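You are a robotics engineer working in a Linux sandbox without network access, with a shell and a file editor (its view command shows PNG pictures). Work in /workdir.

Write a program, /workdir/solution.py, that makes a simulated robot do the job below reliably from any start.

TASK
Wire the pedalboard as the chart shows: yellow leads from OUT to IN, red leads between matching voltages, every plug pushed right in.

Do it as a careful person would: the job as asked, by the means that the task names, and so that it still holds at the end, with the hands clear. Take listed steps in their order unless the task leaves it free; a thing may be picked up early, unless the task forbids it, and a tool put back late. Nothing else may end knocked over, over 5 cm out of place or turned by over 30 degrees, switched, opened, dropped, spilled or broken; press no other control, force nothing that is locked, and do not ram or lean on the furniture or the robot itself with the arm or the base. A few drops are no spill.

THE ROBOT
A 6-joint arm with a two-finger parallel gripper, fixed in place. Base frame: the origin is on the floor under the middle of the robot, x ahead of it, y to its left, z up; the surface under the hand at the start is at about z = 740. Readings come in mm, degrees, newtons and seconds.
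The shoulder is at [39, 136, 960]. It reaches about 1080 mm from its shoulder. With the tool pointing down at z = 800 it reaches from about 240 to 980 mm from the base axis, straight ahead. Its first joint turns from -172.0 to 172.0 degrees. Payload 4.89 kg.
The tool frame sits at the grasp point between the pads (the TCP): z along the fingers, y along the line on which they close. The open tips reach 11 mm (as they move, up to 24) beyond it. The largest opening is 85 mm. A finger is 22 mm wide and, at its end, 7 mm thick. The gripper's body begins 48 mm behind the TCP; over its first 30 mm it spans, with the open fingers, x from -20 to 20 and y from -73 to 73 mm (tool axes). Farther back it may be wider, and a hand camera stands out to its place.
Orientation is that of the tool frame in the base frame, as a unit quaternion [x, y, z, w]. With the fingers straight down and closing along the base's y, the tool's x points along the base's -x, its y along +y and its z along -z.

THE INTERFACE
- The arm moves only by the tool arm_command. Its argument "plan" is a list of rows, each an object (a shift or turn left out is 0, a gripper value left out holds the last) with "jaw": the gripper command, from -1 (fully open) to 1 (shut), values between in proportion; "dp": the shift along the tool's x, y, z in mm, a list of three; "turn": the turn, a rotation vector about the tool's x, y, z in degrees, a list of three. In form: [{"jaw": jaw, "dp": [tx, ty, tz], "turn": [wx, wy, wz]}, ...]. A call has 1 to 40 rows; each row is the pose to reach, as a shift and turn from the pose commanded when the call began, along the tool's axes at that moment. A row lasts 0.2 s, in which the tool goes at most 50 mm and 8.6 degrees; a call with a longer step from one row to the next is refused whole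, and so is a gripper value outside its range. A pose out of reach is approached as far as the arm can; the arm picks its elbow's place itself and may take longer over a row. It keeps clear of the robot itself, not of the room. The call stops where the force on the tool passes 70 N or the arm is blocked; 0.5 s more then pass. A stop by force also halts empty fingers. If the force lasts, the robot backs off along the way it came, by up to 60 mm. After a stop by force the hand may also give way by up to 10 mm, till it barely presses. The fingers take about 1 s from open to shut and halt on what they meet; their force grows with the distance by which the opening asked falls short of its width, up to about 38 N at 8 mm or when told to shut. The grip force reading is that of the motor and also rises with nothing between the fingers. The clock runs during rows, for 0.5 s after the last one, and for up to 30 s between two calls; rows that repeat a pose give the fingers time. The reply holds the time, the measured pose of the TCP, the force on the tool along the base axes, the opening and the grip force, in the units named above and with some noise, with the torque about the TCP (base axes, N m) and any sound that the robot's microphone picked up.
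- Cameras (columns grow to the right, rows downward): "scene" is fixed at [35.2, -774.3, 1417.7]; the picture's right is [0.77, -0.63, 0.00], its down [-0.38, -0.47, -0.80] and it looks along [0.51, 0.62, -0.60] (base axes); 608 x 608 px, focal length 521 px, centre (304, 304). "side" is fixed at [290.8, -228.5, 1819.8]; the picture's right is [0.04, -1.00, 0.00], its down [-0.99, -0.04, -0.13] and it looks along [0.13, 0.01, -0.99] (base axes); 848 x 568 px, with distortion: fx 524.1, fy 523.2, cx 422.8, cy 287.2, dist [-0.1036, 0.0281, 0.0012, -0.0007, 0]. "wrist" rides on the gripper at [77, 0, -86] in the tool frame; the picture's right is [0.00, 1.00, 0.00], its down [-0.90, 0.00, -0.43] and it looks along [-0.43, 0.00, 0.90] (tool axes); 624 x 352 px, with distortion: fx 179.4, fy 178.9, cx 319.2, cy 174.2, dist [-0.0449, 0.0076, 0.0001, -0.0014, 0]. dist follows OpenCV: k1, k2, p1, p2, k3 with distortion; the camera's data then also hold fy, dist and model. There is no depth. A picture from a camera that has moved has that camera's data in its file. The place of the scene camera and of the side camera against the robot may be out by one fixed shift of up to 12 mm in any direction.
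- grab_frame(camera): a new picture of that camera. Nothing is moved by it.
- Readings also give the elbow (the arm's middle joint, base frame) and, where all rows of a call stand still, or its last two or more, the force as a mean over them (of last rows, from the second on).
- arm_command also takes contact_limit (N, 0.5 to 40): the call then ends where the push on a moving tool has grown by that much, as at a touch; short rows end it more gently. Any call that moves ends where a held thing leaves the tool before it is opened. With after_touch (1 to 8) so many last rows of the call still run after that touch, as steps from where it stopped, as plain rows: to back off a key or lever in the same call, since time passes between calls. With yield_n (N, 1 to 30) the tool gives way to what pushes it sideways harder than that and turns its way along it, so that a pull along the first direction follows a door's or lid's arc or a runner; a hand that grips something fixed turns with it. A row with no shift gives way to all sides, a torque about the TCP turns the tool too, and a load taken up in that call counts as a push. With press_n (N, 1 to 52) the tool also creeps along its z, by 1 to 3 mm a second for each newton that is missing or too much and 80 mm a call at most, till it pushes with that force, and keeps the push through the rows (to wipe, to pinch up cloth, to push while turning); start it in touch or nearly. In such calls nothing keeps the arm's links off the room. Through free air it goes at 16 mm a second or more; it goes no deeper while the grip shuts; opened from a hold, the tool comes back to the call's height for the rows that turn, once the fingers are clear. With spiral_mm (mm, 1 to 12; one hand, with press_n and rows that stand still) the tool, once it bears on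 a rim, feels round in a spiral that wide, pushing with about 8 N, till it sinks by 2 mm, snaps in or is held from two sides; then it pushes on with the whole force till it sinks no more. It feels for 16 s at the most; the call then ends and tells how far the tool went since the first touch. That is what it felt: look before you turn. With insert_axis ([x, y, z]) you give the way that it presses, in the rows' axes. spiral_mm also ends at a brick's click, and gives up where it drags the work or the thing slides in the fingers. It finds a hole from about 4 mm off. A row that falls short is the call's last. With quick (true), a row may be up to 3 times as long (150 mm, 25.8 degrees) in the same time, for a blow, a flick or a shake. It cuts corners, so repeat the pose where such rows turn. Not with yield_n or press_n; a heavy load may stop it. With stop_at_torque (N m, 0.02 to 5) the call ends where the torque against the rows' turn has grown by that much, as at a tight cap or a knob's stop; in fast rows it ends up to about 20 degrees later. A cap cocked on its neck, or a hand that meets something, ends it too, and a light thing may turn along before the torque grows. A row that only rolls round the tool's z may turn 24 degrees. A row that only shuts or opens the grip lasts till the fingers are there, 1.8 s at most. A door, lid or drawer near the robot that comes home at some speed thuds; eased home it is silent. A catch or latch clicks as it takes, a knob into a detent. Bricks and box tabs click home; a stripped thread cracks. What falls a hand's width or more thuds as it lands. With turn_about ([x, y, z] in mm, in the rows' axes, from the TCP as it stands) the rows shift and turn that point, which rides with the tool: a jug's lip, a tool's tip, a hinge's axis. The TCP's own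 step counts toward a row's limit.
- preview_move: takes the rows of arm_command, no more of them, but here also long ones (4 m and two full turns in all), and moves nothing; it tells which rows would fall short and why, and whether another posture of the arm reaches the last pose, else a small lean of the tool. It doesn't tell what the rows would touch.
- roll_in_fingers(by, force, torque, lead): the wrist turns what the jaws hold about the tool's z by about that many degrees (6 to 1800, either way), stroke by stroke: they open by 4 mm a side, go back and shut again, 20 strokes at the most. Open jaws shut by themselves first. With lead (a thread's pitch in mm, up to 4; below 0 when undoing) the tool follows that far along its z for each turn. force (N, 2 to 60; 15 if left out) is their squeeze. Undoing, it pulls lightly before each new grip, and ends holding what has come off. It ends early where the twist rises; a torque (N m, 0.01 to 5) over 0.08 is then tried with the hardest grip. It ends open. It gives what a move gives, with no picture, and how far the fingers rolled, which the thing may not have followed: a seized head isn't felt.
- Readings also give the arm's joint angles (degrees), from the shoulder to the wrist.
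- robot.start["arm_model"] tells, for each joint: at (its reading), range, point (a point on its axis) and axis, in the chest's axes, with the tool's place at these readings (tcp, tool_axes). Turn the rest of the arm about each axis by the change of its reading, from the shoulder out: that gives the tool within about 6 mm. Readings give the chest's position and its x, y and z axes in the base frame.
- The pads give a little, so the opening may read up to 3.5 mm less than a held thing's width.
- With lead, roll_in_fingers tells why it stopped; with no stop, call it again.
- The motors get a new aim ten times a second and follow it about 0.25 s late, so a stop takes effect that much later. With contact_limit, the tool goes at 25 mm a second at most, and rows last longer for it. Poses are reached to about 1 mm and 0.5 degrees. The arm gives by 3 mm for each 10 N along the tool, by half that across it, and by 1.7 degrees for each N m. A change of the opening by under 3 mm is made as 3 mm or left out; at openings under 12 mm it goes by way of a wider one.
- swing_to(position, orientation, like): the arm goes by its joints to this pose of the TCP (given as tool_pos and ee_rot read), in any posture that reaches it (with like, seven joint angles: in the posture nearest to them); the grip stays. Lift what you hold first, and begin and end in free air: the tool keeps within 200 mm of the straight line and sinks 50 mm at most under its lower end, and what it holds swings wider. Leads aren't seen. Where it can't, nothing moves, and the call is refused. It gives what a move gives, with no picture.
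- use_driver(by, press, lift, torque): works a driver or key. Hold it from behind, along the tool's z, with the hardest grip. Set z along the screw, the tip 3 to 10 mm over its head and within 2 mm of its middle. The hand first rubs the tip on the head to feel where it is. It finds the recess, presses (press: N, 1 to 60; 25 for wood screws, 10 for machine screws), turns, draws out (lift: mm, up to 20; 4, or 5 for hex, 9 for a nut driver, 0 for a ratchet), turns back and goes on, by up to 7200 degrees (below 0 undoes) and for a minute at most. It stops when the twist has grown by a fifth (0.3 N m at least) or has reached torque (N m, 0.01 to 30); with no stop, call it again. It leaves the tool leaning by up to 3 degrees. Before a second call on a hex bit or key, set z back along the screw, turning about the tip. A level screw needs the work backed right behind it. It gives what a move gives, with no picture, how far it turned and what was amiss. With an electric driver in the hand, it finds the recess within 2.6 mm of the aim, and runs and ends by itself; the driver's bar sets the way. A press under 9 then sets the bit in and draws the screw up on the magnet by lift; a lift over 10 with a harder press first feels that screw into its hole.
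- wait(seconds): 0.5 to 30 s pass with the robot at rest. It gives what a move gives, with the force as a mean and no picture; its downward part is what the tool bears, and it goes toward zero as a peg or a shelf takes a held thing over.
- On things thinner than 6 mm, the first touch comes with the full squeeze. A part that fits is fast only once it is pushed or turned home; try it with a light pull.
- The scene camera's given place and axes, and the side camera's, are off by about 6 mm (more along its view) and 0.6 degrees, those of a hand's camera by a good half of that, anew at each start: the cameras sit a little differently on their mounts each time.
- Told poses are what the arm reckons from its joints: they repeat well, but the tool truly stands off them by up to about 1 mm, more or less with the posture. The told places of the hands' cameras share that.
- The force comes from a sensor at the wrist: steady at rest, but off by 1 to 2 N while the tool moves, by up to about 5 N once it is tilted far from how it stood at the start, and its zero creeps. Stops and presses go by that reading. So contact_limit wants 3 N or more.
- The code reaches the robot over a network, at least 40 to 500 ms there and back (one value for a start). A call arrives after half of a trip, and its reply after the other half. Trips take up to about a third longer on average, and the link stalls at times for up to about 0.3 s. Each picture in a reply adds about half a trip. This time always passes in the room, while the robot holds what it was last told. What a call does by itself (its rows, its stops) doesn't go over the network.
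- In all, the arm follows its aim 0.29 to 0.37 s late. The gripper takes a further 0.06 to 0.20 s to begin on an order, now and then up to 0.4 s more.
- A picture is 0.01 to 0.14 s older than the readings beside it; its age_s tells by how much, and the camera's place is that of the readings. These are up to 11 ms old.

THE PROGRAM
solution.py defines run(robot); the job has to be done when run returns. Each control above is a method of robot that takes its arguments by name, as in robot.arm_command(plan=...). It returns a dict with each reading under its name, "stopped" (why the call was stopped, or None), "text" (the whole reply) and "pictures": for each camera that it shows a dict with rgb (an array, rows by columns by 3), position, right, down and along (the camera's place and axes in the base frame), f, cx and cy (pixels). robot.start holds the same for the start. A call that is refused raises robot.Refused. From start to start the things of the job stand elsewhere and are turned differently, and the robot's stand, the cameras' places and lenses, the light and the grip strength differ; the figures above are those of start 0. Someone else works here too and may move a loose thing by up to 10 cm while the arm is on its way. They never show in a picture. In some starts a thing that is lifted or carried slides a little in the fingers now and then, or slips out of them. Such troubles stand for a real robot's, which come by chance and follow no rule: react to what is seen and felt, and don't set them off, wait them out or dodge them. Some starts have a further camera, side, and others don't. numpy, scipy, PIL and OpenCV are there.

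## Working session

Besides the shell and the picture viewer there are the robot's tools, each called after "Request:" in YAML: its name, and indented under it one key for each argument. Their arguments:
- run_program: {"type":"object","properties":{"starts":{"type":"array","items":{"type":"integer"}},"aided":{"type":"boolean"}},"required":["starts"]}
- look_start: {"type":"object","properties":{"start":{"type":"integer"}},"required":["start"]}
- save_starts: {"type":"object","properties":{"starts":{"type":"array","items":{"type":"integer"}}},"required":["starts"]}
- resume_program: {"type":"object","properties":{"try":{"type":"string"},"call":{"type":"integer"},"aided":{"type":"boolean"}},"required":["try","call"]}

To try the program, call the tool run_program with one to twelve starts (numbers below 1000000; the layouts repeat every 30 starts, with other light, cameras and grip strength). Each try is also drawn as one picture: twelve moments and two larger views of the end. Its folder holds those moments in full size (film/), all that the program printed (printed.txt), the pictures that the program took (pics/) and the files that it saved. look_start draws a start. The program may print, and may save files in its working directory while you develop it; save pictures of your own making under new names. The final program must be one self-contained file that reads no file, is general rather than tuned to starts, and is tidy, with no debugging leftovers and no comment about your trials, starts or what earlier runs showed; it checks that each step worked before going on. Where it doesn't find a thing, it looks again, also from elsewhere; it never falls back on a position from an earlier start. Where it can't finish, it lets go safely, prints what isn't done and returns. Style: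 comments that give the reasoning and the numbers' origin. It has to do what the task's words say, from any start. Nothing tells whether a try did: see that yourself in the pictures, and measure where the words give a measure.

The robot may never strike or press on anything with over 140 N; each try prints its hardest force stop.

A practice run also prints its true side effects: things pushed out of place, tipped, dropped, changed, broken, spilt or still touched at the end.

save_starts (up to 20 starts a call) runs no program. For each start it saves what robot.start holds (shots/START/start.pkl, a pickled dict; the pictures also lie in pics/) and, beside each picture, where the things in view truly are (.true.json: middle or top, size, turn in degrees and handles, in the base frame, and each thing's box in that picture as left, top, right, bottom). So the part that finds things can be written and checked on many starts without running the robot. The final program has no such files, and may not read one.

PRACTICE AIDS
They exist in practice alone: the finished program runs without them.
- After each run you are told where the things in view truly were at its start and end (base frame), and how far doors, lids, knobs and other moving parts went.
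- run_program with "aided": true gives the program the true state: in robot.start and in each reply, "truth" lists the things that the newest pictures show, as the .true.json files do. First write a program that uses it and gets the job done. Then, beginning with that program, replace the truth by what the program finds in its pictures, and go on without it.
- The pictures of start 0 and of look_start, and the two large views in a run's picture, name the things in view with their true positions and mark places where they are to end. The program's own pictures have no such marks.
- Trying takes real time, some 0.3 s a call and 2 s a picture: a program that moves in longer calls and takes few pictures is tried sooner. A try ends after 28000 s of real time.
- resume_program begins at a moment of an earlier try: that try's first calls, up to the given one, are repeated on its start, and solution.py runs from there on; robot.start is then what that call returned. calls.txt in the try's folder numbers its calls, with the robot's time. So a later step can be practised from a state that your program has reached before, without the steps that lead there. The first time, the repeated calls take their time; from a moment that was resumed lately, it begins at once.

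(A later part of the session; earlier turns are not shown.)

```bash
cd /workdir; sed -n 1,400p src/50_job.py
```

```text
# ---------------------------------------------------------------------------------------------
# Looking for things.
# ---------------------------------------------------------------------------------------------
# From 15 N on a cord drags the board. The force reading drifts by up to 5 N as the hand tilts.
TUG = 7.0               # N; the cord of a held plug has caught
SNAG = 12.0             # N; the hand has run into a cord


class Lookout:
    """Moves the arm about and finds the board and the plugs."""

    def __init__(self, robot):
        self.arm = Arm(robot)
        self.room = None
        self.held = None        # the plug between the fingers, in the tool frame
        self.started = set()    # sockets in which a plug was left standing, not yet right in
        self.loose = []         # the free plugs that were last seen on the table
        self.free_ends = {}     # socket of a lead that is half plugged in: where its other plug was left
        self.scans = []         # views of the table, the newest last
        self.put = None         # the plug that was last put down, and a bonus for taking it again

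    def check(self, whole):
        """After a move: it has to have run to its end, and the plug has to be held still."""
        if self.held and self.arm.width < 2 * self.held.kind.radius - 4:
            self.held = None
            raise Setback('the plug slipped out of the fingers')
        if not whole:
            raise Setback(f'a move ended early ({self.arm.reading["stopped"]})')

    def move(self, *poses, **options):
        self.check(self.arm.move(*poses, **options))

    def travel(self, goal, anchor=None, hang=0.0, skip=(), via=(), settle=1):
        self.arm.resync()
        start, load = self.arm.pose, self.held and Load(self.held, anchor, hang)
        corners = plan_route(self.room, start, goal, max(self.arm.opening, 12.0), load, skip, via)
        if not corners:
            raise Setback('no free route')
        # Each corner is given twice, for the arm to catch up; a hanging plug wants a gentle pace.
        way = [start, *[corner for corner in corners[:-1] for _ in range(2)], *[goal] * (1 + settle)]
        positions, rots = interpolate(way, 30.0 if self.held else 45.0)
        # Among loops of cord the hand feels its way.
        among = self.room.tangle(positions, rots) > 0
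        among |= np.append(self.room.tangle(*start) > 0, among[:-1])
        for rows in np.split(np.arange(len(among)), np.flatnonzero(np.diff(among)) + 1):
            if not among[rows[0]]:
                self.check(self.arm.follow(positions[rows], rots[rows]))
            elif not self.arm.follow(positions[rows], rots[rows], contact_limit=SNAG):
                self.retrace(way)
                raise Setback('the hand has run into a cord')

    def retrace(self, way):
        """From where the tool has stopped on a way, back to its beginning."""
        positions, rots = interpolate([way[0], *way], 20.0)
        here = np.argmin(np.linalg.norm(positions - self.arm.pose[0], axis=1)
                         + 50 * np.linalg.norm(rots - self.arm.pose[1], axis=(1, 2)))
        self.move(*list(zip(positions, rots))[here::-1], settle=1)

    def look_at(self, target, distance, wish, earlier=()):
        """The view that scores most by wish(sights), at least 25 degrees off the earlier views."""
        def score(sights):
            same = [sights @ unit(target - view.position) > np.cos(np.radians(25)) for view in earlier]
            return wish(sights) - 5.0 * np.sum(same, 0)

        pose = plan_view(self.room, target, distance, self.arm.opening, self.arm.pose, score)
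        if pose is None:
            raise Setback('no viewpoint')
        self.travel(pose)
        return self.arm.look()

    def look_down_at(self, target, distance, earlier=()):
        return self.look_at(target, distance, lambda sights: -3 * sights[:, 2], earlier)

    def look_across(self, plug, earlier):
        """A close view from the side that adds most to an earlier view of the plug."""
        before = unit(plug.middle - earlier.position)
        return self.look_at(plug.middle, 150.0, lambda sights: 1.5 * np.abs(np.cross(sights, plug.axis) @ before),
                            [earlier])

    def locate_board(self):
        """Finds the board and the chart, and calibrates the hand camera on the board's sockets."""
        arm = self.arm
        views = [arm.view(picture, camera) for camera, picture in arm.robot.start['pictures'].items()]
        lookouts = [(np.array([480.0, y, 1100.0]), hand_rotation(180.0, -20.0)) for y in (-100, 150, -350)]
        for lookout in lookouts:
            board, quality = find_board(views)
            if quality > 0.55:
                self.room = Room(board, find_chart(views, board)[0])
                close = []
                # From the front, the right, steeply and the left: u, v, distance, azimuth, pitch.
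                for u, v, distance, azimuth, pitch in ((0, 20, 230, 180, 10), (70, 10, 190, 115, 25),
                                                       (0, 10, 175, 180, -25), (-70, 10, 190, 245, 25)):
                    pose = viewpoint(board.to_base([u, v, 0]), distance, board.facing + azimuth, pitch)
                    with suppress(Setback):
                        self.travel(pose)
                        close.append(arm.look())
                board, correction, sightings, misfit = calibrate(close, board)
                log('CAL', board.origin.round(1), round(board.facing, 1), correction.round(1), sightings, round(misfit, 2))  # DEV
                if sightings >= 20 and misfit < 0.4:
                    self.room.board, arm.correction = board, correction
                    arm.gains = white_balance(close, board)
                    return
            arm.shift(max(1100.0 - arm.pose[0][2], 0.0) * UP)
            arm.move(lookout, settle=1)
            views = [arm.look(), arm.look('scene')]
        raise Setback('the pedalboard was not found')

    def relocate_board(self):
        """Follows a board that has been pushed, by the jacks at its two ends, which stay open."""
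        room, ends = self.room, ('ECHO OUT', 'FUZZ IN')
        views = [self.look_down_at(room.board.socket(name), 260.0) for name in ends]
        x, y, z = room.board.origin
        span = np.arange(-120.0, 121.0, 12.0)
        rough = find_pattern(views, board_pattern(), z, x + span, y + span, room.board.facing + span[::2] / 5)[0]
        names = [name for name in SOCKETS if name not in room.seated and name not in self.started]
        sightings = [(name, pixel, view) for view in views
                     for name, pixel in spot_sockets(view, rough, names, 8).items()]
        if not sightings or np.ptp([SOCKETS[name][0] for name, _, _ in sightings]) < 150:
            return

        def misfit(values):
            board = Frame([*values[:2], z], values[2])
            return np.concatenate([view.project(board.socket(name)) - pixel for name, pixel, view in sightings])

        x, y, facing = least_squares(misfit, [*rough.origin[:2], rough.facing], loss='soft_l1', f_scale=0.5).x
        board = Frame([x, y, z], facing)
        log('BOARD AT', (board.origin - room.board.origin).round(1), round(facing - room.board.facing, 2), len(sightings), (rough.origin - board.origin).round(1))  # DEV
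        if max(np.linalg.norm(board.socket(name) - room.board.socket(name)) for name in ends) > 1.5:
            room.board = board

    def scan_table(self, kind, u, v):
        """Looks down at this part of the table: {each plug that lies there: its views}."""
        board, height = self.room.board, kind.radius - BOARD_HEIGHT
        view = self.look_down_at(board.to_base([u, v, height]), 240.0)
        self.scans = [*self.scans[-7:], view]
        points = board.to_base(box_points((u - 190, v - 190, height), (u + 190, v + 190, height), 2.5))
        points = points[self.room.distance(points) > 3]
        plugs = [plug for plug in find_plugs([view], kind, points, True) if self.in_plain_sight(view, plug)]
        log('SCAN', kind.colour, round(u), round(v), [show(self.room, p) for p in plugs])  # DEV
        return {plug: [view] for plug in plugs}

    def in_plain_sight(self, view, plug):
        """False for what is seen on the board or the chart, and only seems to lie on the table."""
        line = plug.middle + np.linspace(0.03, 0.9, 40)[:, None] * (view.position - plug.middle)
        return self.room.distance(line).min() > 0

    def scan_board(self, kind, u, v):
        """The same for a part of the board, where a plug may lie or lean any way, so it takes two views."""
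        room, views = self.room, []
        for _ in range(2):
            views.append(self.look_down_at(room.board.to_base([u, v, 10]), 235.0, views))
        points = room.board.to_base(box_points((u - 120, v - 120, -58), (u + 120, v + 120, 60), 3.5))
        points = points[blob_response(views, kind, points) > 0.2]
        plugs = [plug for plug in find_plugs(views, kind, points[room.distance(points) > 3], False, 4)
                 if room.distance(plug.middle[None])[0] > 2]
        log('BOARD', kind.colour, round(u), round(v), [show(room, p) for p in plugs])  # DEV
        return {plug: views for plug in plugs}

    def scan(self, kind, u, v):
        return (self.scan_board if abs(u) < 215 and abs(v) < 110 else self.scan_table)(kind, u, v)

    def find_lead(self, kind, name, count):
        """Of count leads that are not plugged in anywhere, the plug that is easiest to take to
        this socket, and its views."""
        side = 1 if kind is YELLOW else -1
        places = [(side * 340, -40), (side * 340, 130), (side * 520, 30), (side * 130, 0), (-side * 130, 0), (0, 0),
                  (side * 110, -170), (-side * 110, -170), (side * 150, 200), (-side * 150, 200),
                  (-side * 340, -40), (-side * 340, 130)]
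        known = [plug.middle for plug in self.loose if plug.kind is kind]
        if known:
            places.insert(0, tuple(self.room.board.to_local(np.mean(known, 0))[:2]))
        found = {}
        for index, place in enumerate(places):
            with suppress(Setback):
                found.update({plug: views for plug, views in self.scan(kind, *place).items() if plug.quality > 0.65
                              and all(apart(plug, other) for other in [*found, *self.free_ends.values()])})
            if len(found) >= 2 * count or (found and index):
                self.loose, choices = list(found), {}
                for plug, views in found.items():
                    grasp = plan_grasp(self.room, plug, name, self.others(plug), views)
                    # The rearmost red ones go first, which clears the table where free ends are laid.
                    rear = 0.03 * self.room.board.to_local(plug.middle)[1] * (kind is RED)
                    if grasp:
                        choices[plug] = grasp.score + 25 * min(plug.quality, 1.0) + rear + 50 * grasp.direct
                if choices and self.put:
                    last, bonus = self.put
                    nearest = min(found, key=lambda plug: np.linalg.norm(plug.middle - last.middle))
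                    if nearest in choices and np.linalg.norm(nearest.middle - last.middle) < 25:
                        choices[nearest] += bonus
                if choices:
                    plug = max(choices, key=choices.get)
                    return plug, found[plug]
        raise Setback(f'no free {kind.colour} lead was found')

    def find_free_end(self, first, second):
        """The other plug of the lead that is in the first socket, and its views."""
        room, kind = self.room, self.room.seated[first]
        guess = self.free_ends.get(first) or room.plug_in(second, kind).moved(20 * UP)
        anchor = room.plug_in(first, kind).tail
        u, v = SOCKETS[first]
        around = [(u, 0), (u - 90, 30), (u + 90, 30), (np.copysign(300, u), 0), (u, 190), (u, -170)]
        for place in [room.board.to_local(guess.middle)[:2], *around]:
            found = {}
            with suppress(Setback):
                found = self.scan(kind, *place)

            def doubt(plug):
                # Leads that haven't been used lie where they lay, their two plugs side by side.
                old = any(not apart(plug, other) and plug.axis @ other.axis > 0.9 for other in self.loose)
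                paired = any(abs(np.linalg.norm(plug.middle - other.middle) - 42) < 6 and plug.axis @ other.axis > 0.97
                             for other in found)
                return (min(np.linalg.norm(plug.middle - guess.middle), 100) + 20 * (1 - plug.axis @ guess.axis)
                        + 150 * old + 70 * paired + 150 * max(0.8 - plug.quality, 0))

            near = [plug for plug in found if np.linalg.norm(plug.tail - anchor) < kind.cord and doubt(plug) < 150]
            if near:
                plug = self.free_ends[first] = min(near, key=doubt)
                self.loose = [other for other in found if other is not plug] or self.loose
                return plug, found[plug]
        raise Setback(f'the free end of the lead in {first} was not found')

    def others(self, plug):
        return [other for other in self.loose if apart(plug, other)]

    def refit(self, views, plug, reach):
        """The plug as all these views show it; taken to lie flat where it nearly does."""
        found = find_plugs(views, plug.kind, plug.middle + box_points([-reach] * 3, [reach] * 3, 2.0), False, 1)
        fitted = max([fit_free(views, plug), *found], key=lambda p: p.quality)
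        if fitted.quality < 0.55 or np.linalg.norm(fitted.middle - plug.middle) > 2 * reach:
            log('LOST', show(self.room, plug), show(self.room, fitted))  # DEV
            raise Setback('the plug is not where it was')
        flat = self.room.table + plug.kind.radius
        log('FIT', len(views), show(self.room, fitted))  # DEV
        if fitted.middle[2] < flat + 1.5 and abs(fitted.axis[2]) < 0.06:
            level = Plug(plug.kind, np.append(fitted.middle[:2], flat), unit(fitted.axis * (1, 1, 0)))
            fitted = fit_lying(views, level)
        return fitted


# ---------------------------------------------------------------------------------------------
# Handling plugs.
# ---------------------------------------------------------------------------------------------
PECKS = ((0, 0), (-2.5, 0), (2.5, 0), (-5, 0), (0, 2.2), (0, -2.2), (5, 0))     # a hole takes a pin 1.5 mm off
STIFFNESS = 2.9         # N for each mm that the arm is asked past a contact
GRIP_PUSH = 18.0        # N; from about 21 N on a barrel slides through the pads
MOST_PUSH = 55.0        # N; a push fit takes 45 N at most
LEANS = (0.0, 6.0, -6.0, 12.0, -12.0)       # of a patch plug that stands loose in its jack
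PROUD = 3.0             # plugs that have snapped home look up to 2.2 mm higher than flush


class Handler(Lookout):
    """Takes plugs, puts them down and plugs them in."""

    def ease_to(self, pose):
        """The last few mm to a pose close to something hard. At speed a touch would be a blow."""
        if not self.arm.move(pose, step=5.0, settle=1, contact_limit=8.0):
            if np.linalg.norm(self.arm.measured[0] - pose[0]) > 3.0:
                raise Setback('something is in the way')

    def pick(self, plug, views, name, wish=None, skip=()):
        """Takes a plug that these views show, after measuring it from close by.

        Returns where it was, and whether it is held in a way that it can be put into this socket.
        """
        arm, room = self.arm, self.room
        arm.opening = work_opening(plug.kind)
        if len(views) < 2 and plug.middle[2] < room.table + 20:
            views = [*views, self.look_across(plug, views[0])]
            plug = self.refit(views, plug, 8.0)
        grasp = plan_grasp(room, plug, name, self.others(plug), views, wish, skip)
        if grasp:
            self.travel(shifted(grasp.pose, grasp.approach), skip=skip)
            views = [*views, arm.look()]
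            plug = self.refit(views, plug, 5.0)
            grasp = plan_grasp(room, plug, name, self.others(plug), views, azimuth_of(grasp.pose[1][:, 0]), skip)
        if not grasp:
            raise Setback('no room to take the plug')
        self.shut_on(plug, grasp, skip)
        self.loose = self.others(plug)
        return plug, grasp.direct

    def shut_on(self, plug, grasp, skip):
        arm, kind = self.arm, plug.kind
        log('GRASP', round(grasp.score, 1), hand_angles(*grasp.pose).round(), np.degrees(np.arccos(plug.axis @ grasp.pose[1][:, 2])).round(), grasp.direct, true_miss(self, plug))  # DEV
        if np.linalg.norm(grasp.pose[0] + grasp.approach - arm.pose[0]) > 10:
            self.travel(shifted(grasp.pose, grasp.approach), skip=skip)
        arm.resync()
        self.move(shifted(grasp.pose, grasp.approach / 3), step=20.0)
        self.ease_to(grasp.pose)
        held, arm.tare = plug.to_tool(arm.measured), arm.force
        arm.grip(0.0)
        if abs(arm.width - 2 * kind.radius) > 1.5:
            raise Setback(f'the fingers shut to {arm.width:.0f} mm')
        # The pads have centred the plug and turned it into their plane.
        self.held = Plug(kind, held.middle * (1, 0, 1), unit(held.axis * (1, 0, 1)))

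    def let_go(self):
        """Opens the fingers a little, and rises clear of what they held."""
        self.held = None
        self.arm.grip(work_opening(YELLOW))
        self.arm.move(shifted(self.arm.pose, 20 * UP), step=20.0)
        self.arm.move(shifted(self.arm.pose, 10 * UP - 25 * self.arm.pose[1][:, 2]))

    def carry_lead(self, goal, settle):
        """Lifts a whole lead by the plug that is held until it hangs free, then takes it to the goal."""
        room, hang = self.room, self.held.kind.hang
        here = self.arm.pose[0]
        beneath = room.board.origin[2] if room.board_distance(np.append(here[:2], 790.0)) < 20 else room.table
        via = [np.append(here[:2], max(here[2], beneath + hang + 45))]
        sides = np.sign(room.board.to_local([here, goal[0]])[:, 0])
        if self.held.kind is RED and sides[0] != sides[1]:
            # To the far side it goes in front of the sockets, where nothing stands high.
            via += [room.board.to_base([230 * side, -60, hang + 50]) for side in sides]
        self.travel(goal, hang=hang, via=via, settle=settle)

    def put_down(self, name, bonus):
        """Lays the lead that is held where it is easy to take to this socket. The bonus counts for
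        taking it by the same plug again."""
        way = plan_put_down(self.room, self.held, name, self.arm.pose[0], self.loose, self.scans)
        if way is None:
            raise Setback('no room to put the lead down')
        self.carry_lead(way[0], 3)
        self.move(way[1], step=15.0)
        self.ease_to(way[2])
        self.loose.append(self.held.to_base(self.arm.measured))
        self.put = self.loose[-1], bonus
        log('PUT', show(self.room, self.loose[-1]))  # DEV
        self.let_go()

    def check_hold(self):
        """Follows a plug that has slid along in the fingers, unless a cord hides it. Returns the view."""
        view, plug = self.arm.look(), self.held.to_base(self.arm.measured)
        offset = axial_offset(view, plug)
        log('HOLD', offset, in_hand(self))  # DEV
        if offset is not None:
            self.held = self.held.moved(offset * self.held.axis)
        else:
            frame = axes(plug.axis, view.position - plug.tail)
            boot = plug.tail + grid((0.65 * plug.kind.radius,), (-1.2, 0, 1.2), range(2, 8)) @ frame.T
            if clutter([view], boot).max() < 0.5:
                raise Setback('the plug sits askew in the fingers')
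        return view

    def lean_at(self, name, wish, spread=75):
        lean = plan_lean(self.room, self.held, name, wish, spread)
        if lean is None:
            raise Setback(f'no room for the hand at {name}')
        return lean.azimuth

    def over(self, name, lean, height):
        """The pose with the held plug's pin this high over a socket."""
        return upright_pose(self.held, self.room.board.socket(name) + (self.held.kind.pin + height) * UP, lean)

    def pin_offset(self, name):
        """From a socket's mouth to the tip of the held plug, by the arm's readings."""
        return self.held.to_base(self.arm.measured).tip - self.room.board.socket(name)

    def standing_in(self, view, name, kind, tilts=(0.0,)):
        """The plug that stands in this socket, right in or not, if the view shows one. One that is
        only started may lean to the side a little: tilts are the angles to try."""
        home, mouth = self.room.plug_in(name, kind), self.room.board.socket(name)
        across = unit(np.cross(UP, view.position - mouth))
        for tilt in np.radians(tilts):
            axis = np.sin(tilt) * across - np.cos(tilt) * UP
            plug = Plug(kind, mouth - kind.barrel / 2 * axis, axis)
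            offset = axial_offset(view, plug, kind.pin + 4)
            if offset is not None:
                plug = plug.moved(offset * axis)
                fitted = fit_plug([view], plug, across[None], across[None])
                log('STANDING', name, round(np.degrees(tilt)), offset, ((fitted.tip - plug.tip) @ across).round(1), round(fitted.quality, 2), true_miss(self, plug))  # DEV
                if offset > -0.88 * kind.pin and np.linalg.norm(fitted.tip - plug.tip) < 3:
                    return home.moved(-offset * UP)
        return None

    def find_hole(self, name, lean):
        """Starts the pin in its socket. On the rim it doesn't sink under a second, harder push.

        Then it tries next to that, first along the hand's lean, where the pads don't centre a plug.
        It is lifted for each try, as dragging it would turn it in the fingers.
        """
        arm = self.arm
        arm.resync()
        for along, aside in PECKS:
            off = along * heading(lean) + aside * heading(lean + 90.0)
            hover, touch, push = (shifted(self.over(name, lean, height), off) for height in (HOVER, -2.5, -6.0))
            arm.tare, arm.snapped = arm.force, False
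            self.move(hover, touch, step=8.0, settle=1)
            before = arm.measured[0][2]
            self.move(push, step=8.0, settle=1)
            log('PROBE', along, aside, round(before - arm.measured[0][2], 1), self.pin_offset(name).round(1), arm.load.round(1))  # DEV
            # What it has just sunk and how deep it is add up to 1 mm at most on the rim, to 4 in a hole.
            if before - arm.measured[0][2] - self.pin_offset(name)[2] > 2.3:
                return
            self.move(hover, step=8.0, settle=2)
            self.check_hold()
        raise Setback(f'the pin did not find {name}')

    def push_down(self, most, longest):
        """Pushes in steps of at most longest, until the plug snaps home or bears the most force."""
        arm, start = self.arm, self.arm.measured[0][2]
```

```bash
cd /workdir; sed -n 400,800p src/50_job.py
```

```text
        arm, start = self.arm, self.arm.measured[0][2]
        for _ in range(30):
            missing = (GRIP_PUSH if arm.snapped else most) - arm.load[2]
            if missing < 3 or start - arm.measured[0][2] > YELLOW.pin:
                break
            # A side load jams the pin, so the hand gives way to it: the arm takes 7 N for a mm.
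            step = arm.load * (1, 1, 0) / 7 - min(missing / STIFFNESS + 1, longest) * UP
            self.move(shifted(arm.pose, step), settle=2)
            log('PUSH', round(start - arm.measured[0][2], 1), arm.load.round(1), arm.snapped)  # DEV
        self.move(shifted(arm.pose, max(arm.load[2], 0.0) / STIFFNESS * UP), settle=1)

    def push_in(self, name, tries=2):
        """Pushes in the held plug, whose pin is started in this socket, and lets go."""
        arm, kind = self.arm, self.held.kind
        self.push_down(GRIP_PUSH, 8.0)
        if not arm.snapped:
            self.check_hold()
            if self.pin_offset(name)[2] > -2.0:
                self.move(shifted(arm.pose, 4 * HOVER * UP))
                raise Setback(f'the plug does not enter {name}')
        felt = self.room.plug_in(name, kind).moved((self.pin_offset(name)[2] + kind.pin) * UP)
        held, self.held = self.held, None
        self.started.add(name)
        arm.grip(2 * kind.radius + 8)
        arm.resync()
        rot = arm.pose[1]
        right_in, plug = self.confirm(name, felt)
        if plug and not right_in and tries > 1:
            self.move((plug.middle - rot @ held.middle, rot), step=10.0, turn=5.0, settle=2)
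            self.start_anew(name, held)
            self.push_in(name, tries - 1)
            return
        self.move(shifted(arm.pose, 10 * UP - 45 * rot[:, 2]))
        if not right_in:
            raise Setback(f'the plug is not home in {name}')
        self.started.remove(name)
        self.room.seated[name] = kind

    def start_anew(self, name, held):
        """A plug that stays proud under the hardest push may have a cord under it. So it is drawn
        out, high enough for a cord to spring back, and comes in low from the side, sweeping it away."""
        arm, lean = self.arm, hand_angles(*self.arm.pose)[0]
        arm.grip(0.0)
        if not arm.shift(90 * UP, step=15.0, contact_limit=GRIP_PUSH):
            raise Setback(f'the plug is stuck in {name}')
        self.held = held
        self.check(True)
        self.started.remove(name)
        arm.resync()
        self.check_hold()
        aside = (25 if name in OUTLETS else -25) * self.room.board.v
        low = self.over(name, lean, HOVER / 2)
        for pose in (shifted(arm.pose, aside), shifted(low, aside), low):
            self.move(pose, step=15.0, contact_limit=SNAG)
        self.find_hole(name, lean)

    def plug_in(self, name, lean):
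        """From over a socket: puts the held plug right in and lets go."""
        self.find_hole(name, lean)
        self.push_in(name)

    def push_standing(self, name, kind):
        """Pushes in a plug that was left standing in this socket, if it is still there."""
        arm, room, skip = self.arm, self.room, (name,)
        arm.opening = work_opening(kind)
        plug = room.plug_in(name, kind).moved(0.75 * kind.pin * UP)
        grasp = plan_grasp(room, plug, name, [], [], room.board.facing + 180.0, skip)
        if not grasp:
            raise Setback(f'no room to take the plug in {name}')
        self.travel(shifted(grasp.pose, grasp.approach), skip=skip)
        standing = self.standing_in(arm.look(), name, kind, LEANS)
        if not standing:
            self.started.remove(name)
            return
        self.shut_on(standing, grasp._replace(pose=shifted(grasp.pose, standing.middle - plug.middle)), skip)
        arm.snapped = False
        self.push_in(name)

    def confirm(self, name, felt):
        """With the open fingers round a plug that was pushed in: presses it until it is seen to be
        right in. Where a cord hides it, the place at which the fingers last felt it has to do.

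        Returns whether it is right in, and the plug as it stands, if that is known.
        """
        arm, home, rot = self.arm, self.room.plug_in(name, felt.kind), self.arm.pose[1]
        # With the pads beside the boot, the camera sees all of the barrel.
        beside_boot = (home.tail - 2 * UP - rot @ (PAD, 0, TIP), rot)
        for attempt in range(4):
            self.move(beside_boot, step=20.0, turn=5.0, settle=1)
            plug = self.standing_in(arm.look(), name, home.kind) or felt
            right_in = plug and (plug.middle - home.middle)[2] < PROUD and (arm.snapped or attempt > 0)
            if right_in or not plug or attempt == 3:
                return right_in, plug
            felt = self.press_home(plug)

    def press_home(self, plug):
        """Shut on the boot, the fingers bear on the barrel's shoulder, and can push with any force.

        They lean just enough for the cord to pass the palm, with their lower corners on the axis.
        Returns the plug as they leave it; None if they found no boot.
        """
        arm, opening, felt = self.arm, self.arm.opening, None
        rot, corner = hand_rotation(hand_angles(*arm.pose)[0], -20.0), (PAD - 1, 0, TIP)
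        shoulder = plug.tail - plug.kind.boot * UP
        self.move((shoulder + 3 * UP - rot @ corner, rot), step=10.0, turn=5.0, settle=2)
        arm.tare, arm.snapped = arm.force, False
        arm.grip(0.0)
        log('PRESS', arm.width)  # DEV
        if 4.5 < arm.width < 10:        # on the boot, not on the cord or the barrel
            self.push_down(MOST_PUSH, 4.0)
            felt = plug.moved((arm.measured[0] + rot @ corner - shoulder)[2] * UP)
            log('FELT', round(felt.face[2] - self.room.board.origin[2], 1))  # DEV
        arm.grip(opening)
        return felt


# ---------------------------------------------------------------------------------------------
# The job.
# ---------------------------------------------------------------------------------------------
ROUNDS, TRIES = 2, 6
PATIENCE = 3600.0       # s; the job takes a third of this
LOOSE = PROUD + 1.5     # from farther off, a plug's height is measured less well


class Job(Handler):
    def take_lead(self, kind, name, count):
        """Takes a plug of a free lead, after laying the lead nearer if it is out of easy reach."""
        for _ in range(3):
            if self.pick(*self.find_lead(kind, name, count), name)[1]:
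                self.put = None
                return
            self.put_down(name, 15.0)
        raise Setback(f'no {kind.colour} plug can be taken the right way round')

    def lead_along(self, way, first, name, lean):
        """Takes a lead's second plug along a way to its socket and plugs it in, or else takes it back."""
        try:
            for pose in way[1:]:        # leg by leg, as the force reading drifts with the hand's tilt
                self.move(pose, step=20.0, contact_limit=TUG)
            self.move(way[-1], settle=2)
            self.check_hold()
            self.plug_in(name, lean)
        except Setback:
            if self.held:
                self.retrace([shifted(way[0], 3 * UP), *way[1:]])
                self.free_ends[first] = self.held.to_base(self.arm.measured)
                self.let_go()
            raise

    # ----------------------------------------------------------------------------- patch leads
    def find_partner(self, view):
        """The other plug of the patch lead that is held upright. It hangs beside it, pin down."""
        held, rot = self.held.to_base(self.arm.measured), self.arm.measured[1]
        places = grid(np.arange(-80, 81, 2.5), np.arange(-110, 16, 2.5))
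        places = places[np.abs(places[:, 0]) > 17]
        points = held.middle - 8 * unit(rot[:, 0] * (1, 1, 0)) + places[:, :1] * rot[:, 1] + places[:, 1:] * UP
        points = points[np.argsort(-blob_response([view], YELLOW, points))[:150]]
        tilts = np.radians(np.arange(-40, 41, 8))[:, None]
        middles, tried = np.broadcast_arrays(points[:, None], np.sin(tilts) * rot[:, 1] - np.cos(tilts) * UP)
        scores = plug_quality([view], YELLOW, middles, tried)
        best = np.unravel_index(np.argmax(scores), scores.shape)
        partner = fit_plug([view], Plug(YELLOW, middles[best], tried[best]), np.eye(3), rot[:, 1][None], 0.1)
        if partner.quality < 0.55:
            log('NO PARTNER', show(self.room, partner))  # DEV
            return None
        partner = fit_hanging(view, partner)
        log('PARTNER', ((partner.tip - held.tip) @ self.room.board.rot).round(), show(self.room, partner), true_miss(self, partner))  # DEV
        return partner

    def see_partner(self, shifts):
        """The hanging plug. The same view shows the tip of the held one, whose shift is noted."""
        view = self.check_hold()
        shifts.append(tip_shift(view, self.held.to_base(self.arm.measured)))
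        partner = self.find_partner(view)
        if partner is None:
            raise Setback("the lead's other plug is not in sight")
        return partner

    def follow_tip(self, shifts):
        """The stiff cord can turn the held plug between the pads, which are 20 mm behind its face.
        One sighting in seven is false, so it takes several to count."""
        held, shift = self.held, np.median(shifts)
        log('TIP', np.round(shifts, 1))  # DEV
        if shift > 2.0:
            pivot = held.face - 20 * held.axis
            axis = unit(held.tip + min(shift, 7.0) * axes(held.axis, CAMERA - held.tip)[:, 0] - pivot)
            self.held = Plug(YELLOW, pivot + (20 - YELLOW.barrel / 2) * axis, axis)

    def start_patch(self, pair):
        """Lets the hanging plug of a patch lead drop into its socket, then plugs in the one held.

        Set down anywhere else, the stiff cord would push it over, often in between two pedals.
        """
        arm, room, board = self.arm, self.room, self.room.board
        middle = (board.socket(pair[0]) + board.socket(pair[1])) / 2
        front = board.facing + 180.0
        self.carry_lead(upright_pose(self.held, middle + 145 * UP, self.lean_at(pair[0], front)), 4)
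        shifts = [0.0]
        partner = self.see_partner(shifts).to_tool(arm.measured)
        side = np.sign(arm.measured[1] @ partner.middle @ board.u)
        name, other = pair if side > 0 else pair[::-1]
        lean = self.lean_at(name, front - 10 * side)
        socket, aim = board.socket(other), board.socket(other) + 15 * UP
        for _ in range(8):
            rot = self.over(name, lean, 0.0)[1]
            above = (aim - rot @ partner.tip, rot)
            for _ in range(5):
                # It follows a hop better than a small step. Its swing takes ten rows to die away.
                self.move(shifted(above, 15 * UP), above, step=15.0, settle=10)
                partner = self.see_partner(shifts)
                error, partner = aim - partner.tip, partner.to_tool(arm.measured)
                if np.linalg.norm(error[:2]) < 1.3:
                    break
                above = shifted(above, error)
            self.move(shifted(arm.pose, (error[2] - 35) * UP), step=18.0, settle=3)
            view = arm.look()
            landed, held = self.find_partner(view), self.held
            self.follow_tip(shifts)
            hover = self.over(name, lean, HOVER)
            self.move((np.append(hover[0][:2], arm.pose[0][2]), hover[1]), hover, step=8.0, settle=10)
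            if self.standing_in(self.check_hold(), other, YELLOW, LEANS):
                self.started.add(other)
                self.plug_in(name, lean)
                return
            if landed:      # its tip was on the pedal, which tells its distance better than its size
                sight = landed.tip - view.position
                miss = view.position + sight * (socket[2] - view.position[2]) / sight[2] - socket
                log('MISS', (miss @ board.rot).round(1))  # DEV
                aim = aim - miss * min(0.8, 4.0 / np.linalg.norm(miss))
            self.move(shifted(arm.pose, 75 * UP), step=15.0)
            self.held = held
        raise Setback(f'the hanging plug did not drop into {other}')

    def finish_patch(self, first, name):
        """For a second plug that has not stayed in its jack."""
        arm, room, board = self.arm, self.room, self.room.board
        front = board.facing + 180.0
        plug, direct = self.pick(*self.find_free_end(first, name), name, front, (name,))
        lean = self.lean_at(name, front)
        lifted = shifted(arm.pose, max(board.origin[2] + 2 * HOVER - plug.tip[2], 5.0) * UP)
        corners = plan_route(room, lifted, self.over(name, lean, HOVER), 14.0,
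                             Load(self.held, room.plug_in(first, YELLOW).tail), (name,))
        if not direct or not corners:
            raise Setback('no way from the free end to its socket')
        self.lead_along([arm.pose, lifted, *corners], first, name, lean)

    # ----------------------------------------------------------------------------- power leads
    def start_feed(self, name, second):
        """Plugs in the held end of a power lead, and on the way lays the other on the table.

        Left to hang, that end would drop between the pedals and the pack, out of the fingers' reach.
        """
        plan = plan_laying(self.room, name, second, self.loose, self.scans[-2:], self.held)
        if plan is None:
            raise Setback('no room to lay a free end')
        laid, lean, way = plan
        log('LAY', show(self.room, laid))  # DEV
        self.carry_lead(way[0], 4)
        self.move(*way[1:], step=20.0, settle=2)
        self.check_hold()
        self.free_ends[name] = laid
        self.plug_in(name, lean)

    def finish_feed(self, first, name):
        """Plugs in the free end. If it can't be taken the right way as it lies, it is turned first."""
        arm, room, board = self.arm, self.room, self.room.board
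        anchor = room.plug_in(first, RED).tail
        for _ in range(3):
            plug, direct = self.pick(*self.find_free_end(first, name), name)
            lifted = shifted(arm.pose, 60 * UP + 15 * unit((anchor - plug.tail) * (1, 1, 0)))
            lean = direct and plan_lean(room, self.held, name, azimuth_of(board.socket(name) - anchor), 75)
            corners = lean and plan_carry(room, lifted, self.over(name, lean.azimuth, HOVER), Load(self.held, anchor))
            if corners:
                self.lead_along([arm.pose, lifted, *corners], first, name, lean.azimuth)
                return
            lifted = shifted(arm.pose, 30 * UP)
            way = plan_turning(room, first, name, self.loose, self.scans[-2:], self.held, lifted)
            if way is None:
                break
            for pose in [lifted, *way[:-1]]:
                self.move(pose, step=20.0, contact_limit=TUG)
            self.ease_to(way[-1])
            self.free_ends[first] = self.held.to_base(arm.measured)
            log('TURNED', show(room, self.free_ends[first]))  # DEV
            self.let_go()
        raise Setback('the free end cannot be taken the right way round')

    # ----------------------------------------------------------------------------- the whole
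    def missing(self, pairs=PATCHES + FEEDS):
        return [pair for pair in pairs if not all(name in self.room.seated for name in pair)]

    def wire(self, kind, pair):
        """Does what is left to do for one pair of sockets."""
        seated = self.room.seated
        self.arm.opening = work_opening(kind)
        if not any(name in seated or name in self.started for name in pair):
            self.free_ends.pop(pair[0], None)
            self.take_lead(kind, pair[0], len(self.missing(PATCHES if kind is YELLOW else FEEDS)))
            if kind is YELLOW:
                self.start_patch(pair)
            else:
                self.start_feed(*pair)
        for name in pair:
            if name in self.started:
                self.push_standing(name, kind)
        first, second = sorted(pair, key=lambda name: name not in seated)
        if first not in seated:
            raise Setback('the lead has come out again')
        if second not in seated:
            (self.finish_patch if kind is YELLOW else self.finish_feed)(first, second)
        self.free_ends.pop(first, None)

    def recover(self, pair):
        """After a setback: empties the hand, lifts it clear and sees whether the board has moved."""
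        if self.held and not any(name in self.room.seated for name in pair):
            self.started -= set(pair)
            with suppress(Setback):
                # By its other plug, a lead that hung badly may hang well.
                self.put_down(pair[0], -70.0)
        with suppress(Setback):
            if self.arm.opening < work_opening(RED):
                self.let_go()
            self.relocate_board()

    def heights(self, view):
        """How far above their home the plugs stand that this view shows well: {socket: mm}."""
        found = {}
        for name, kind in self.room.seated.items():
            home = self.room.plug_in(name, kind)
            sight = home.middle - view.position
            plug = np.linalg.norm(sight) < 250 and unit(sight)[2] > -0.88 and self.standing_in(view, name, kind)
            if plug:
                found[name] = (plug.middle - home.middle)[2]
        return found

    def inspect(self):
        """Looks at all plugs again, as a pull on a cord may have loosened one since it went in."""
        room, lowest = self.room, {}
        for name in list(room.seated):
            # From the free side of its row, and slanted enough to show its height.
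            toward, views = unit(room.board.v * (-1 if name in OUTLETS else 1) - 1.2 * UP), []
            for _ in range(2):
                if lowest.get(name, np.inf) > LOOSE:
                    with suppress(Setback):
                        views.append(self.look_at(room.board.socket(name) + 25 * UP, 210.0,
                                                  lambda sights: 4 * sights @ toward, views))
                        for other, height in self.heights(views[-1]).items():
                            lowest[other] = min(height, lowest.get(other, np.inf))
            log('INSPECT', name, lowest.get(name), len(views))  # DEV
            if lowest.get(name, 0.0) > LOOSE:
                self.started.add(name)
                del room.seated[name]
            elif name not in lowest and views and all(spot_sockets(view, room.board, [name], 2) for view in views):
                barrel = room.board.socket(name) + np.linspace(6, 22, 5)[:, None] * UP
                if clutter(views, barrel).mean() < 0.5:
                    del room.seated[name]

    def wire_all(self):
        for _ in range(ROUNDS):
            for pair in self.missing():
                for _ in range(TRIES):
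                    if self.arm.reading['time'] > PATIENCE:
                        return
                    try:
                        self.wire(YELLOW if pair in PATCHES else RED, pair)
                        break
                    except Setback as setback:
                        log('SETBACK', pair, setback)  # DEV
                        print(pair[0], setback)  # DEV
                        self.arm.look()  # DEV
                        self.recover(pair)
            self.inspect()
            if not self.missing():
                return

    def withdraw(self):
        """Takes the empty hand up and away from the work."""
        try:
            self.travel((self.room.board.to_base([0, -120, 260]), hand_rotation(180.0, 0.0)))
        except Setback:
            self.arm.shift(max(self.room.board.origin[2] + 200 - self.arm.pose[0][2], 0.0) * UP)


def run(robot):
    job = Job(robot)
    try:
        job.locate_board()
    except Setback as setback:
        print(f'Nothing is wired: {setback}.')
        return
    job.wire_all()
    job.withdraw()
    job.arm.look()  # DEV
    for first, second in job.missing():
        print(f'Not done: the lead between {first} and {second}.')
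    if not job.missing():
        print('All seven leads are plugged in.')
```

```bash
cd /workdir; cat src/30_model.py
```

```text
# ---------------------------------------------------------------------------------------------
# The arm and the room as shapes, to plan with. Poses are (position, rotation matrix), also stacked.
# ---------------------------------------------------------------------------------------------
# Link lengths, from the joint axes in robot.start['arm_model'].
SHOULDER = np.array([60.0, 0.0, 960.0])
UPPER_ARM, FOREARM, FOREARM_SIDE, WRIST_SIDE, WRIST_LINK, HAND = 425.0, 392.0, 7.0, 134.0, 100.0, 242.0

TIP = 24.0                      # the nearly shut fingers reach this far past the TCP
PAD = 11.0                      # half of a finger's width
OPEN = 85.0
CAMERA = np.array([77.0, 0.0, -86.0])
TOOL_DOWN = np.diag([1.0, -1.0, -1.0])


def hand_rotation(azimuth, pitch, tilt=0.0):
    """The camera on the side azimuth; the fingers swung from straight down toward it by pitch."""
    angles = np.stack(np.broadcast_arrays(azimuth, tilt, -np.asarray(pitch, float)), -1)
    return Rotation.from_euler('ZXY', angles, degrees=True).as_matrix() @ TOOL_DOWN


class Posture:
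    """The arm's elbow-up posture for tool poses, and whether it can take them with room to spare."""

    def __init__(self, position, rot):
        z = rot[..., 2]
        self.wrist = position - HAND * z
        reach = self.wrist - SHOULDER
        radius = np.maximum(np.hypot(reach[..., 0], reach[..., 1]), WRIST_SIDE + 1)
        self.pan = azimuth_of(reach) - np.degrees(np.arcsin(WRIST_SIDE / radius))
        out, side = heading(self.pan), heading(self.pan + 90.0)
        link = unit(np.cross(z, side))
        self.roll = np.degrees(np.arctan2(np.sum(np.cross(-link, rot[..., 0]) * z, -1),
                                          np.sum(-link * rot[..., 0], -1)))
        self.knuckle = self.wrist - WRIST_LINK * link
        self.forearm_end = self.knuckle - (WRIST_SIDE - FOREARM_SIDE) * side
        ahead, above = np.sum((self.knuckle - SHOULDER) * out, -1), self.knuckle[..., 2] - SHOULDER[2]
        self.span = span = np.hypot(ahead, above)
        cosine = (UPPER_ARM ** 2 + span ** 2 - FOREARM ** 2) / (2 * UPPER_ARM * span)
        rise = np.arctan2(above, ahead) + np.arccos(np.clip(cosine, -1, 1))
        self.elbow = (SHOULDER + FOREARM_SIDE * side
                      + UPPER_ARM * (np.cos(rise)[..., None] * out + np.sin(rise)[..., None] * UP))
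        # Folded tighter than 185 mm the wrist meets the shoulder; 817 mm is the stretched arm.
        self.possible = ((span > 185) & (span < 800) & (ahead > 120) & (np.abs(self.roll) < 171)
                         & (np.abs(np.sum(z * side, -1)) < 0.94))

    def balls(self):
        """Centres and radii of balls round the wrist's housings and the forearm."""
        forearm = self.elbow - self.forearm_end
        centres = [self.knuckle, (self.knuckle + self.forearm_end) / 2, (self.knuckle + self.wrist) / 2]
        centres += [self.forearm_end + share * forearm for share in (0.0, 0.2, 0.45)]
        return np.stack(centres, -2), np.array([62.0, 48.0, 48.0, 62.0, 45.0, 45.0])


def tip_reach(opening):
    """The fingers move on an arc: wide open they reach 11 mm past the TCP."""
    return TIP - 13.0 * (max(opening - 10.0, 0.0) / 75.0) ** 2


def hand_balls(opening):
    """Balls (x, y, z, radius) that make up the hand in the tool frame; the first 24 are the pads."""
    tip, gap = tip_reach(opening), opening / 2
    balls = [(x, s * (gap + 3.5), tip - back, 3.5)
             for s in (-1, 1) for x in (-7.5, 0, 7.5) for back in (3.5, 11, 19, 27)]
    for s in (-1, 1):
        for x in (-1, 1):
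            balls += [(5 * x, s * (gap + 8), tip - 38, 8), (6 * x, s * (gap + 14), tip - 52, 13),
                      (7 * x, s * (0.3 * opening + 32), -45, 13),
                      (5 * x, s * (0.12 * opening + 47), -66, 15)]
        balls += [(0, 22 * s, -66, 20), (-47, 7 * s, -103, 19), (-47, 7 * s, -122, 19)]   # palm, box
    balls += [(0, 0, z, 40) for z in (-105, -130, -160, -195)] + [(0, 0, -242, 50), (0, 0, -265, 48)]
    balls += [(82, 0, -97, 21), (64, 0, -117, 12), (48, 0, -134, 12)]                 # camera, stalk
    return np.array(balls, float)


def segment_distance(points, start, end):
    along = end - start
    share = np.clip((points - start) @ along / (along @ along + 1e-9), 0, 1)
    return np.linalg.norm(points - start - share[..., None] * along, axis=-1)


def box_distance(points, middle, half):
    out = np.abs(points - middle) - half
    return np.linalg.norm(np.maximum(out, 0), axis=-1) + np.minimum(out.max(-1), 0)


Clearance = namedtuple('Clearance', 'pads rest table cords wrist')


class Room:
    """What the arm has to keep clear of."""

    def __init__(self, board, chart):
        self.board, self.chart = board, chart
        self.seated = {}        # socket name: the kind of plug that is home in it

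    @property
    def table(self):
        return self.board.origin[2] - BOARD_HEIGHT

    def plug_in(self, name, kind):
        """A plug as it stands when it is home in this socket."""
        return Plug(kind, self.board.socket(name) + kind.barrel / 2 * UP, -UP)

    def board_distance(self, points):
        local = self.board.to_local(points)
        distance = box_distance(local, (0, -3, PLATE_HEIGHT - BOARD_HEIGHT - 10), (214, 107, 10))
        distance = np.minimum(distance, box_distance(local, (0, 68, -30), (130, 25, 30)))
        # The pedals are alike and symmetric, so fold them all onto one half of one.
        local[..., 0] = np.abs(np.abs(np.abs(local[..., 0]) - 105.6) - 52.8)
        distance = np.minimum(distance, box_distance(local, (0, -42.5, -30), (44, 58, 30)))
        distance = np.minimum(distance, box_distance(local, (16, -49, 5), (3, 3, 5)) - 5.5)    # knob
        return np.minimum(distance, box_distance(local, (0, -90, 7), (1, 1, 7)) - 7.5)   # footswitch

    def chart_distance(self, points):
        """To the wedge that the chart fills, and to the wall, which is no nearer than its foot."""
        u, v, z = np.moveaxis(self.chart.to_local(points), -1, 0)
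        lean = np.radians(CHART_LEAN)
        out = np.stack([np.abs(u) - CHART_HALF_WIDTH, z * np.sin(lean) - v * np.cos(lean),
                        z - CHART_LENGTH * np.cos(lean)], -1)
        wedge = np.linalg.norm(np.maximum(out, 0), axis=-1) + np.minimum(out.max(-1), 0)
        foot = self.chart.to_base([[s * CHART_HALF_WIDTH, 185.0, 0] for s in (-1, 1)])
        return np.minimum(wedge - 8.0, foot[:, 0].max() - points[..., 0])     # 8: its pose's error

    def distance(self, points, loose=(), skip=()):
        """To the nearest hard thing above the table: with these loose plugs, without those sockets'."""
        distance = np.minimum(self.board_distance(points), self.chart_distance(points))
        for name, kind in self.seated.items():
            if name not in skip:
                foot = self.board.socket(name)
                distance = np.minimum(distance, segment_distance(
                    points, foot, foot + (kind.barrel + 3) * UP) - kind.radius)
        for plug in loose:
            distance = np.minimum(distance, segment_distance(points, plug.tip, plug.tail) - plug.kind.radius)
        return distance

    def cord_distance(self, points, skip=()):
        """To the cords of the plugs that are in. They give way, but shouldn't be caught."""
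        distance = np.full(points.shape[:-1], 999.0)
        local = self.board.to_local(points)
        for pair in PATCHES:        # the stiff yellow ones stand as arches
            count = sum(name in self.seated for name in pair)
            if count and not set(pair) & set(skip):
                middle = (SOCKETS[pair[0]][0] + SOCKETS[pair[1]][0]) / 2
                half = (26, 6, 45) if count == 2 else (34, 14, 55)
                distance = np.minimum(distance, box_distance(local, (middle, 0, 80), half))
        for name, kind in self.seated.items():      # the red ones bend over just above the boot
            if kind is RED and name not in skip:
                distance = np.minimum(distance, box_distance(local, (*SOCKETS[name], 46), (3, 3, 6)) - 5)
        return distance

    def tangle(self, positions, rots):
        """How deep the fingertips or the camera are in the space where finished power leads may
        stand in loops: up to 90 mm round the line that runs 70 mm over their two sockets."""
        points = np.stack([positions + TIP * rots[..., 2], positions + rots @ CAMERA])
        depth = np.zeros(positions.shape[:-1])
        for pair in FEEDS:
            if all(name in self.seated for name in pair):
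                ends = [self.board.socket(name) + 70 * UP for name in pair]
                depth = np.maximum(depth, 90 - segment_distance(points, *ends).min(0))
        return depth

    def clearance(self, position, rot, opening, loose=(), skip=()):
        """How far the pads and the rest of the arm keep off hard things, how far the pads are over
        the table, and the hand and the wrist from the cords; all -99 where the arm can't take the pose.

        The balls round the wrist's housings reach 15 mm lower than these do.
        """
        balls = hand_balls(opening)
        posture = Posture(position, rot)
        arm_centres, arm_radii = posture.balls()
        hand = position[..., None, :] + balls[:, :3] @ np.swapaxes(rot, -1, -2)
        centres, radii = np.concatenate([hand, arm_centres], -2), np.concatenate([balls[:, 3], arm_radii])
        gaps = self.distance(centres, loose, skip) - radii
        heights = centres[..., 2] - self.table - radii
        found = [gaps[..., :24], np.minimum(gaps, heights)[..., 24:], heights[..., :24],
                 self.cord_distance(hand, skip) - balls[:, 3], self.cord_distance(arm_centres) - arm_radii + 15]
        return Clearance(*(np.where(posture.possible, part.min(-1), -99.0) for part in found))


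def hand_angles(position, rot):
    """hand_rotation's angles, the azimuth in the turn that the last joint's stops allow."""
    azimuth, tilt, pitch = Rotation.from_matrix(rot @ TOOL_DOWN).as_euler('ZXY', degrees=True).T
    posture = Posture(position, rot)
    natural = posture.pan + 180.0 - posture.roll
    return np.stack([natural + wrap(azimuth - natural), -pitch, tilt], -1)


def interpolate(poses, step=45.0, turn=8.0):
    """Poses along straight legs through those given (the first left out), each a row's worth."""
    positions, rots = [], []
    for (p0, r0), (p1, r1) in zip(poses, poses[1:]):
        a0, a1 = hand_angles(p0, r0), hand_angles(p1, r1)
        count = int(np.ceil(max(np.linalg.norm(p1 - p0) / step, np.linalg.norm(a1 - a0) / turn, 0.1)))
        while True:
            shares = np.arange(count + 1)[:, None] / count
            leg = hand_rotation(*(a0 + shares * (a1 - a0)).T)
            turns = Rotation.from_matrix(np.swapaxes(leg[:-1], 1, 2) @ leg[1:]).magnitude()
            if np.degrees(turns.max()) <= turn + 0.2:
                break
            count += 1
        positions.append((p0 + shares * (p1 - p0))[1:])
        rots.append(leg[1:])
    return np.concatenate(positions), np.concatenate(rots)


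def viewpoint(target, distance, azimuth, pitch, tilt=0.0):
    """The pose from which the hand camera sees the target a little clear of the fingertips."""
    rot = hand_rotation(azimuth, pitch, tilt)
    sight = np.array([-np.sin(np.radians(12.0)), 0.0, np.cos(np.radians(12.0))])
    return target - rot @ (CAMERA + distance * sight), rot


def grasp_pose(plug, side, angle, depth):
    """The hand on a plug: its z at angle to the plug's axis, leaning out to side, camera outmost.

    One corner of each pad passes the axis by depth (on the table that can be the radius at most).
    The other corner is the lowest part of the hand once the plug is upright, so it stays a few
    mm behind the barrel's face.
    """
    sine, cosine = np.sin(np.radians(angle)), np.cos(np.radians(angle))
    z, x = cosine * plug.axis - sine * side, sine * plug.axis + cosine * side
    spare = min(plug.kind.barrel - 23.0, 5.0)
    corner = plug.face - min(2 * PAD * sine + spare, plug.kind.barrel - 5.0) * plug.axis - depth * side
    return corner - TIP * z + PAD * x, axes(z, x)


def upright_pose(held, face, azimuth):
    """The pose that holds a plug pin down with its face at a point, the hand leaning to azimuth."""
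    rot = hand_rotation(azimuth, -np.degrees(np.arctan2(held.axis[0], held.axis[2])))
    return face - rot @ held.face, rot


def lying_pose(held, middle, azimuth):
    """The pose that lays a plug flat with its middle at a point, its pin toward azimuth."""
    angle = np.degrees(np.arctan2(held.axis[0], held.axis[2]))
    rot = hand_rotation(azimuth + 180.0 * (angle < 0), np.copysign(90.0, angle) - angle)
    return middle - rot @ held.middle, rot


def shifted(pose, by):
    return pose[0] + by, pose[1]
```

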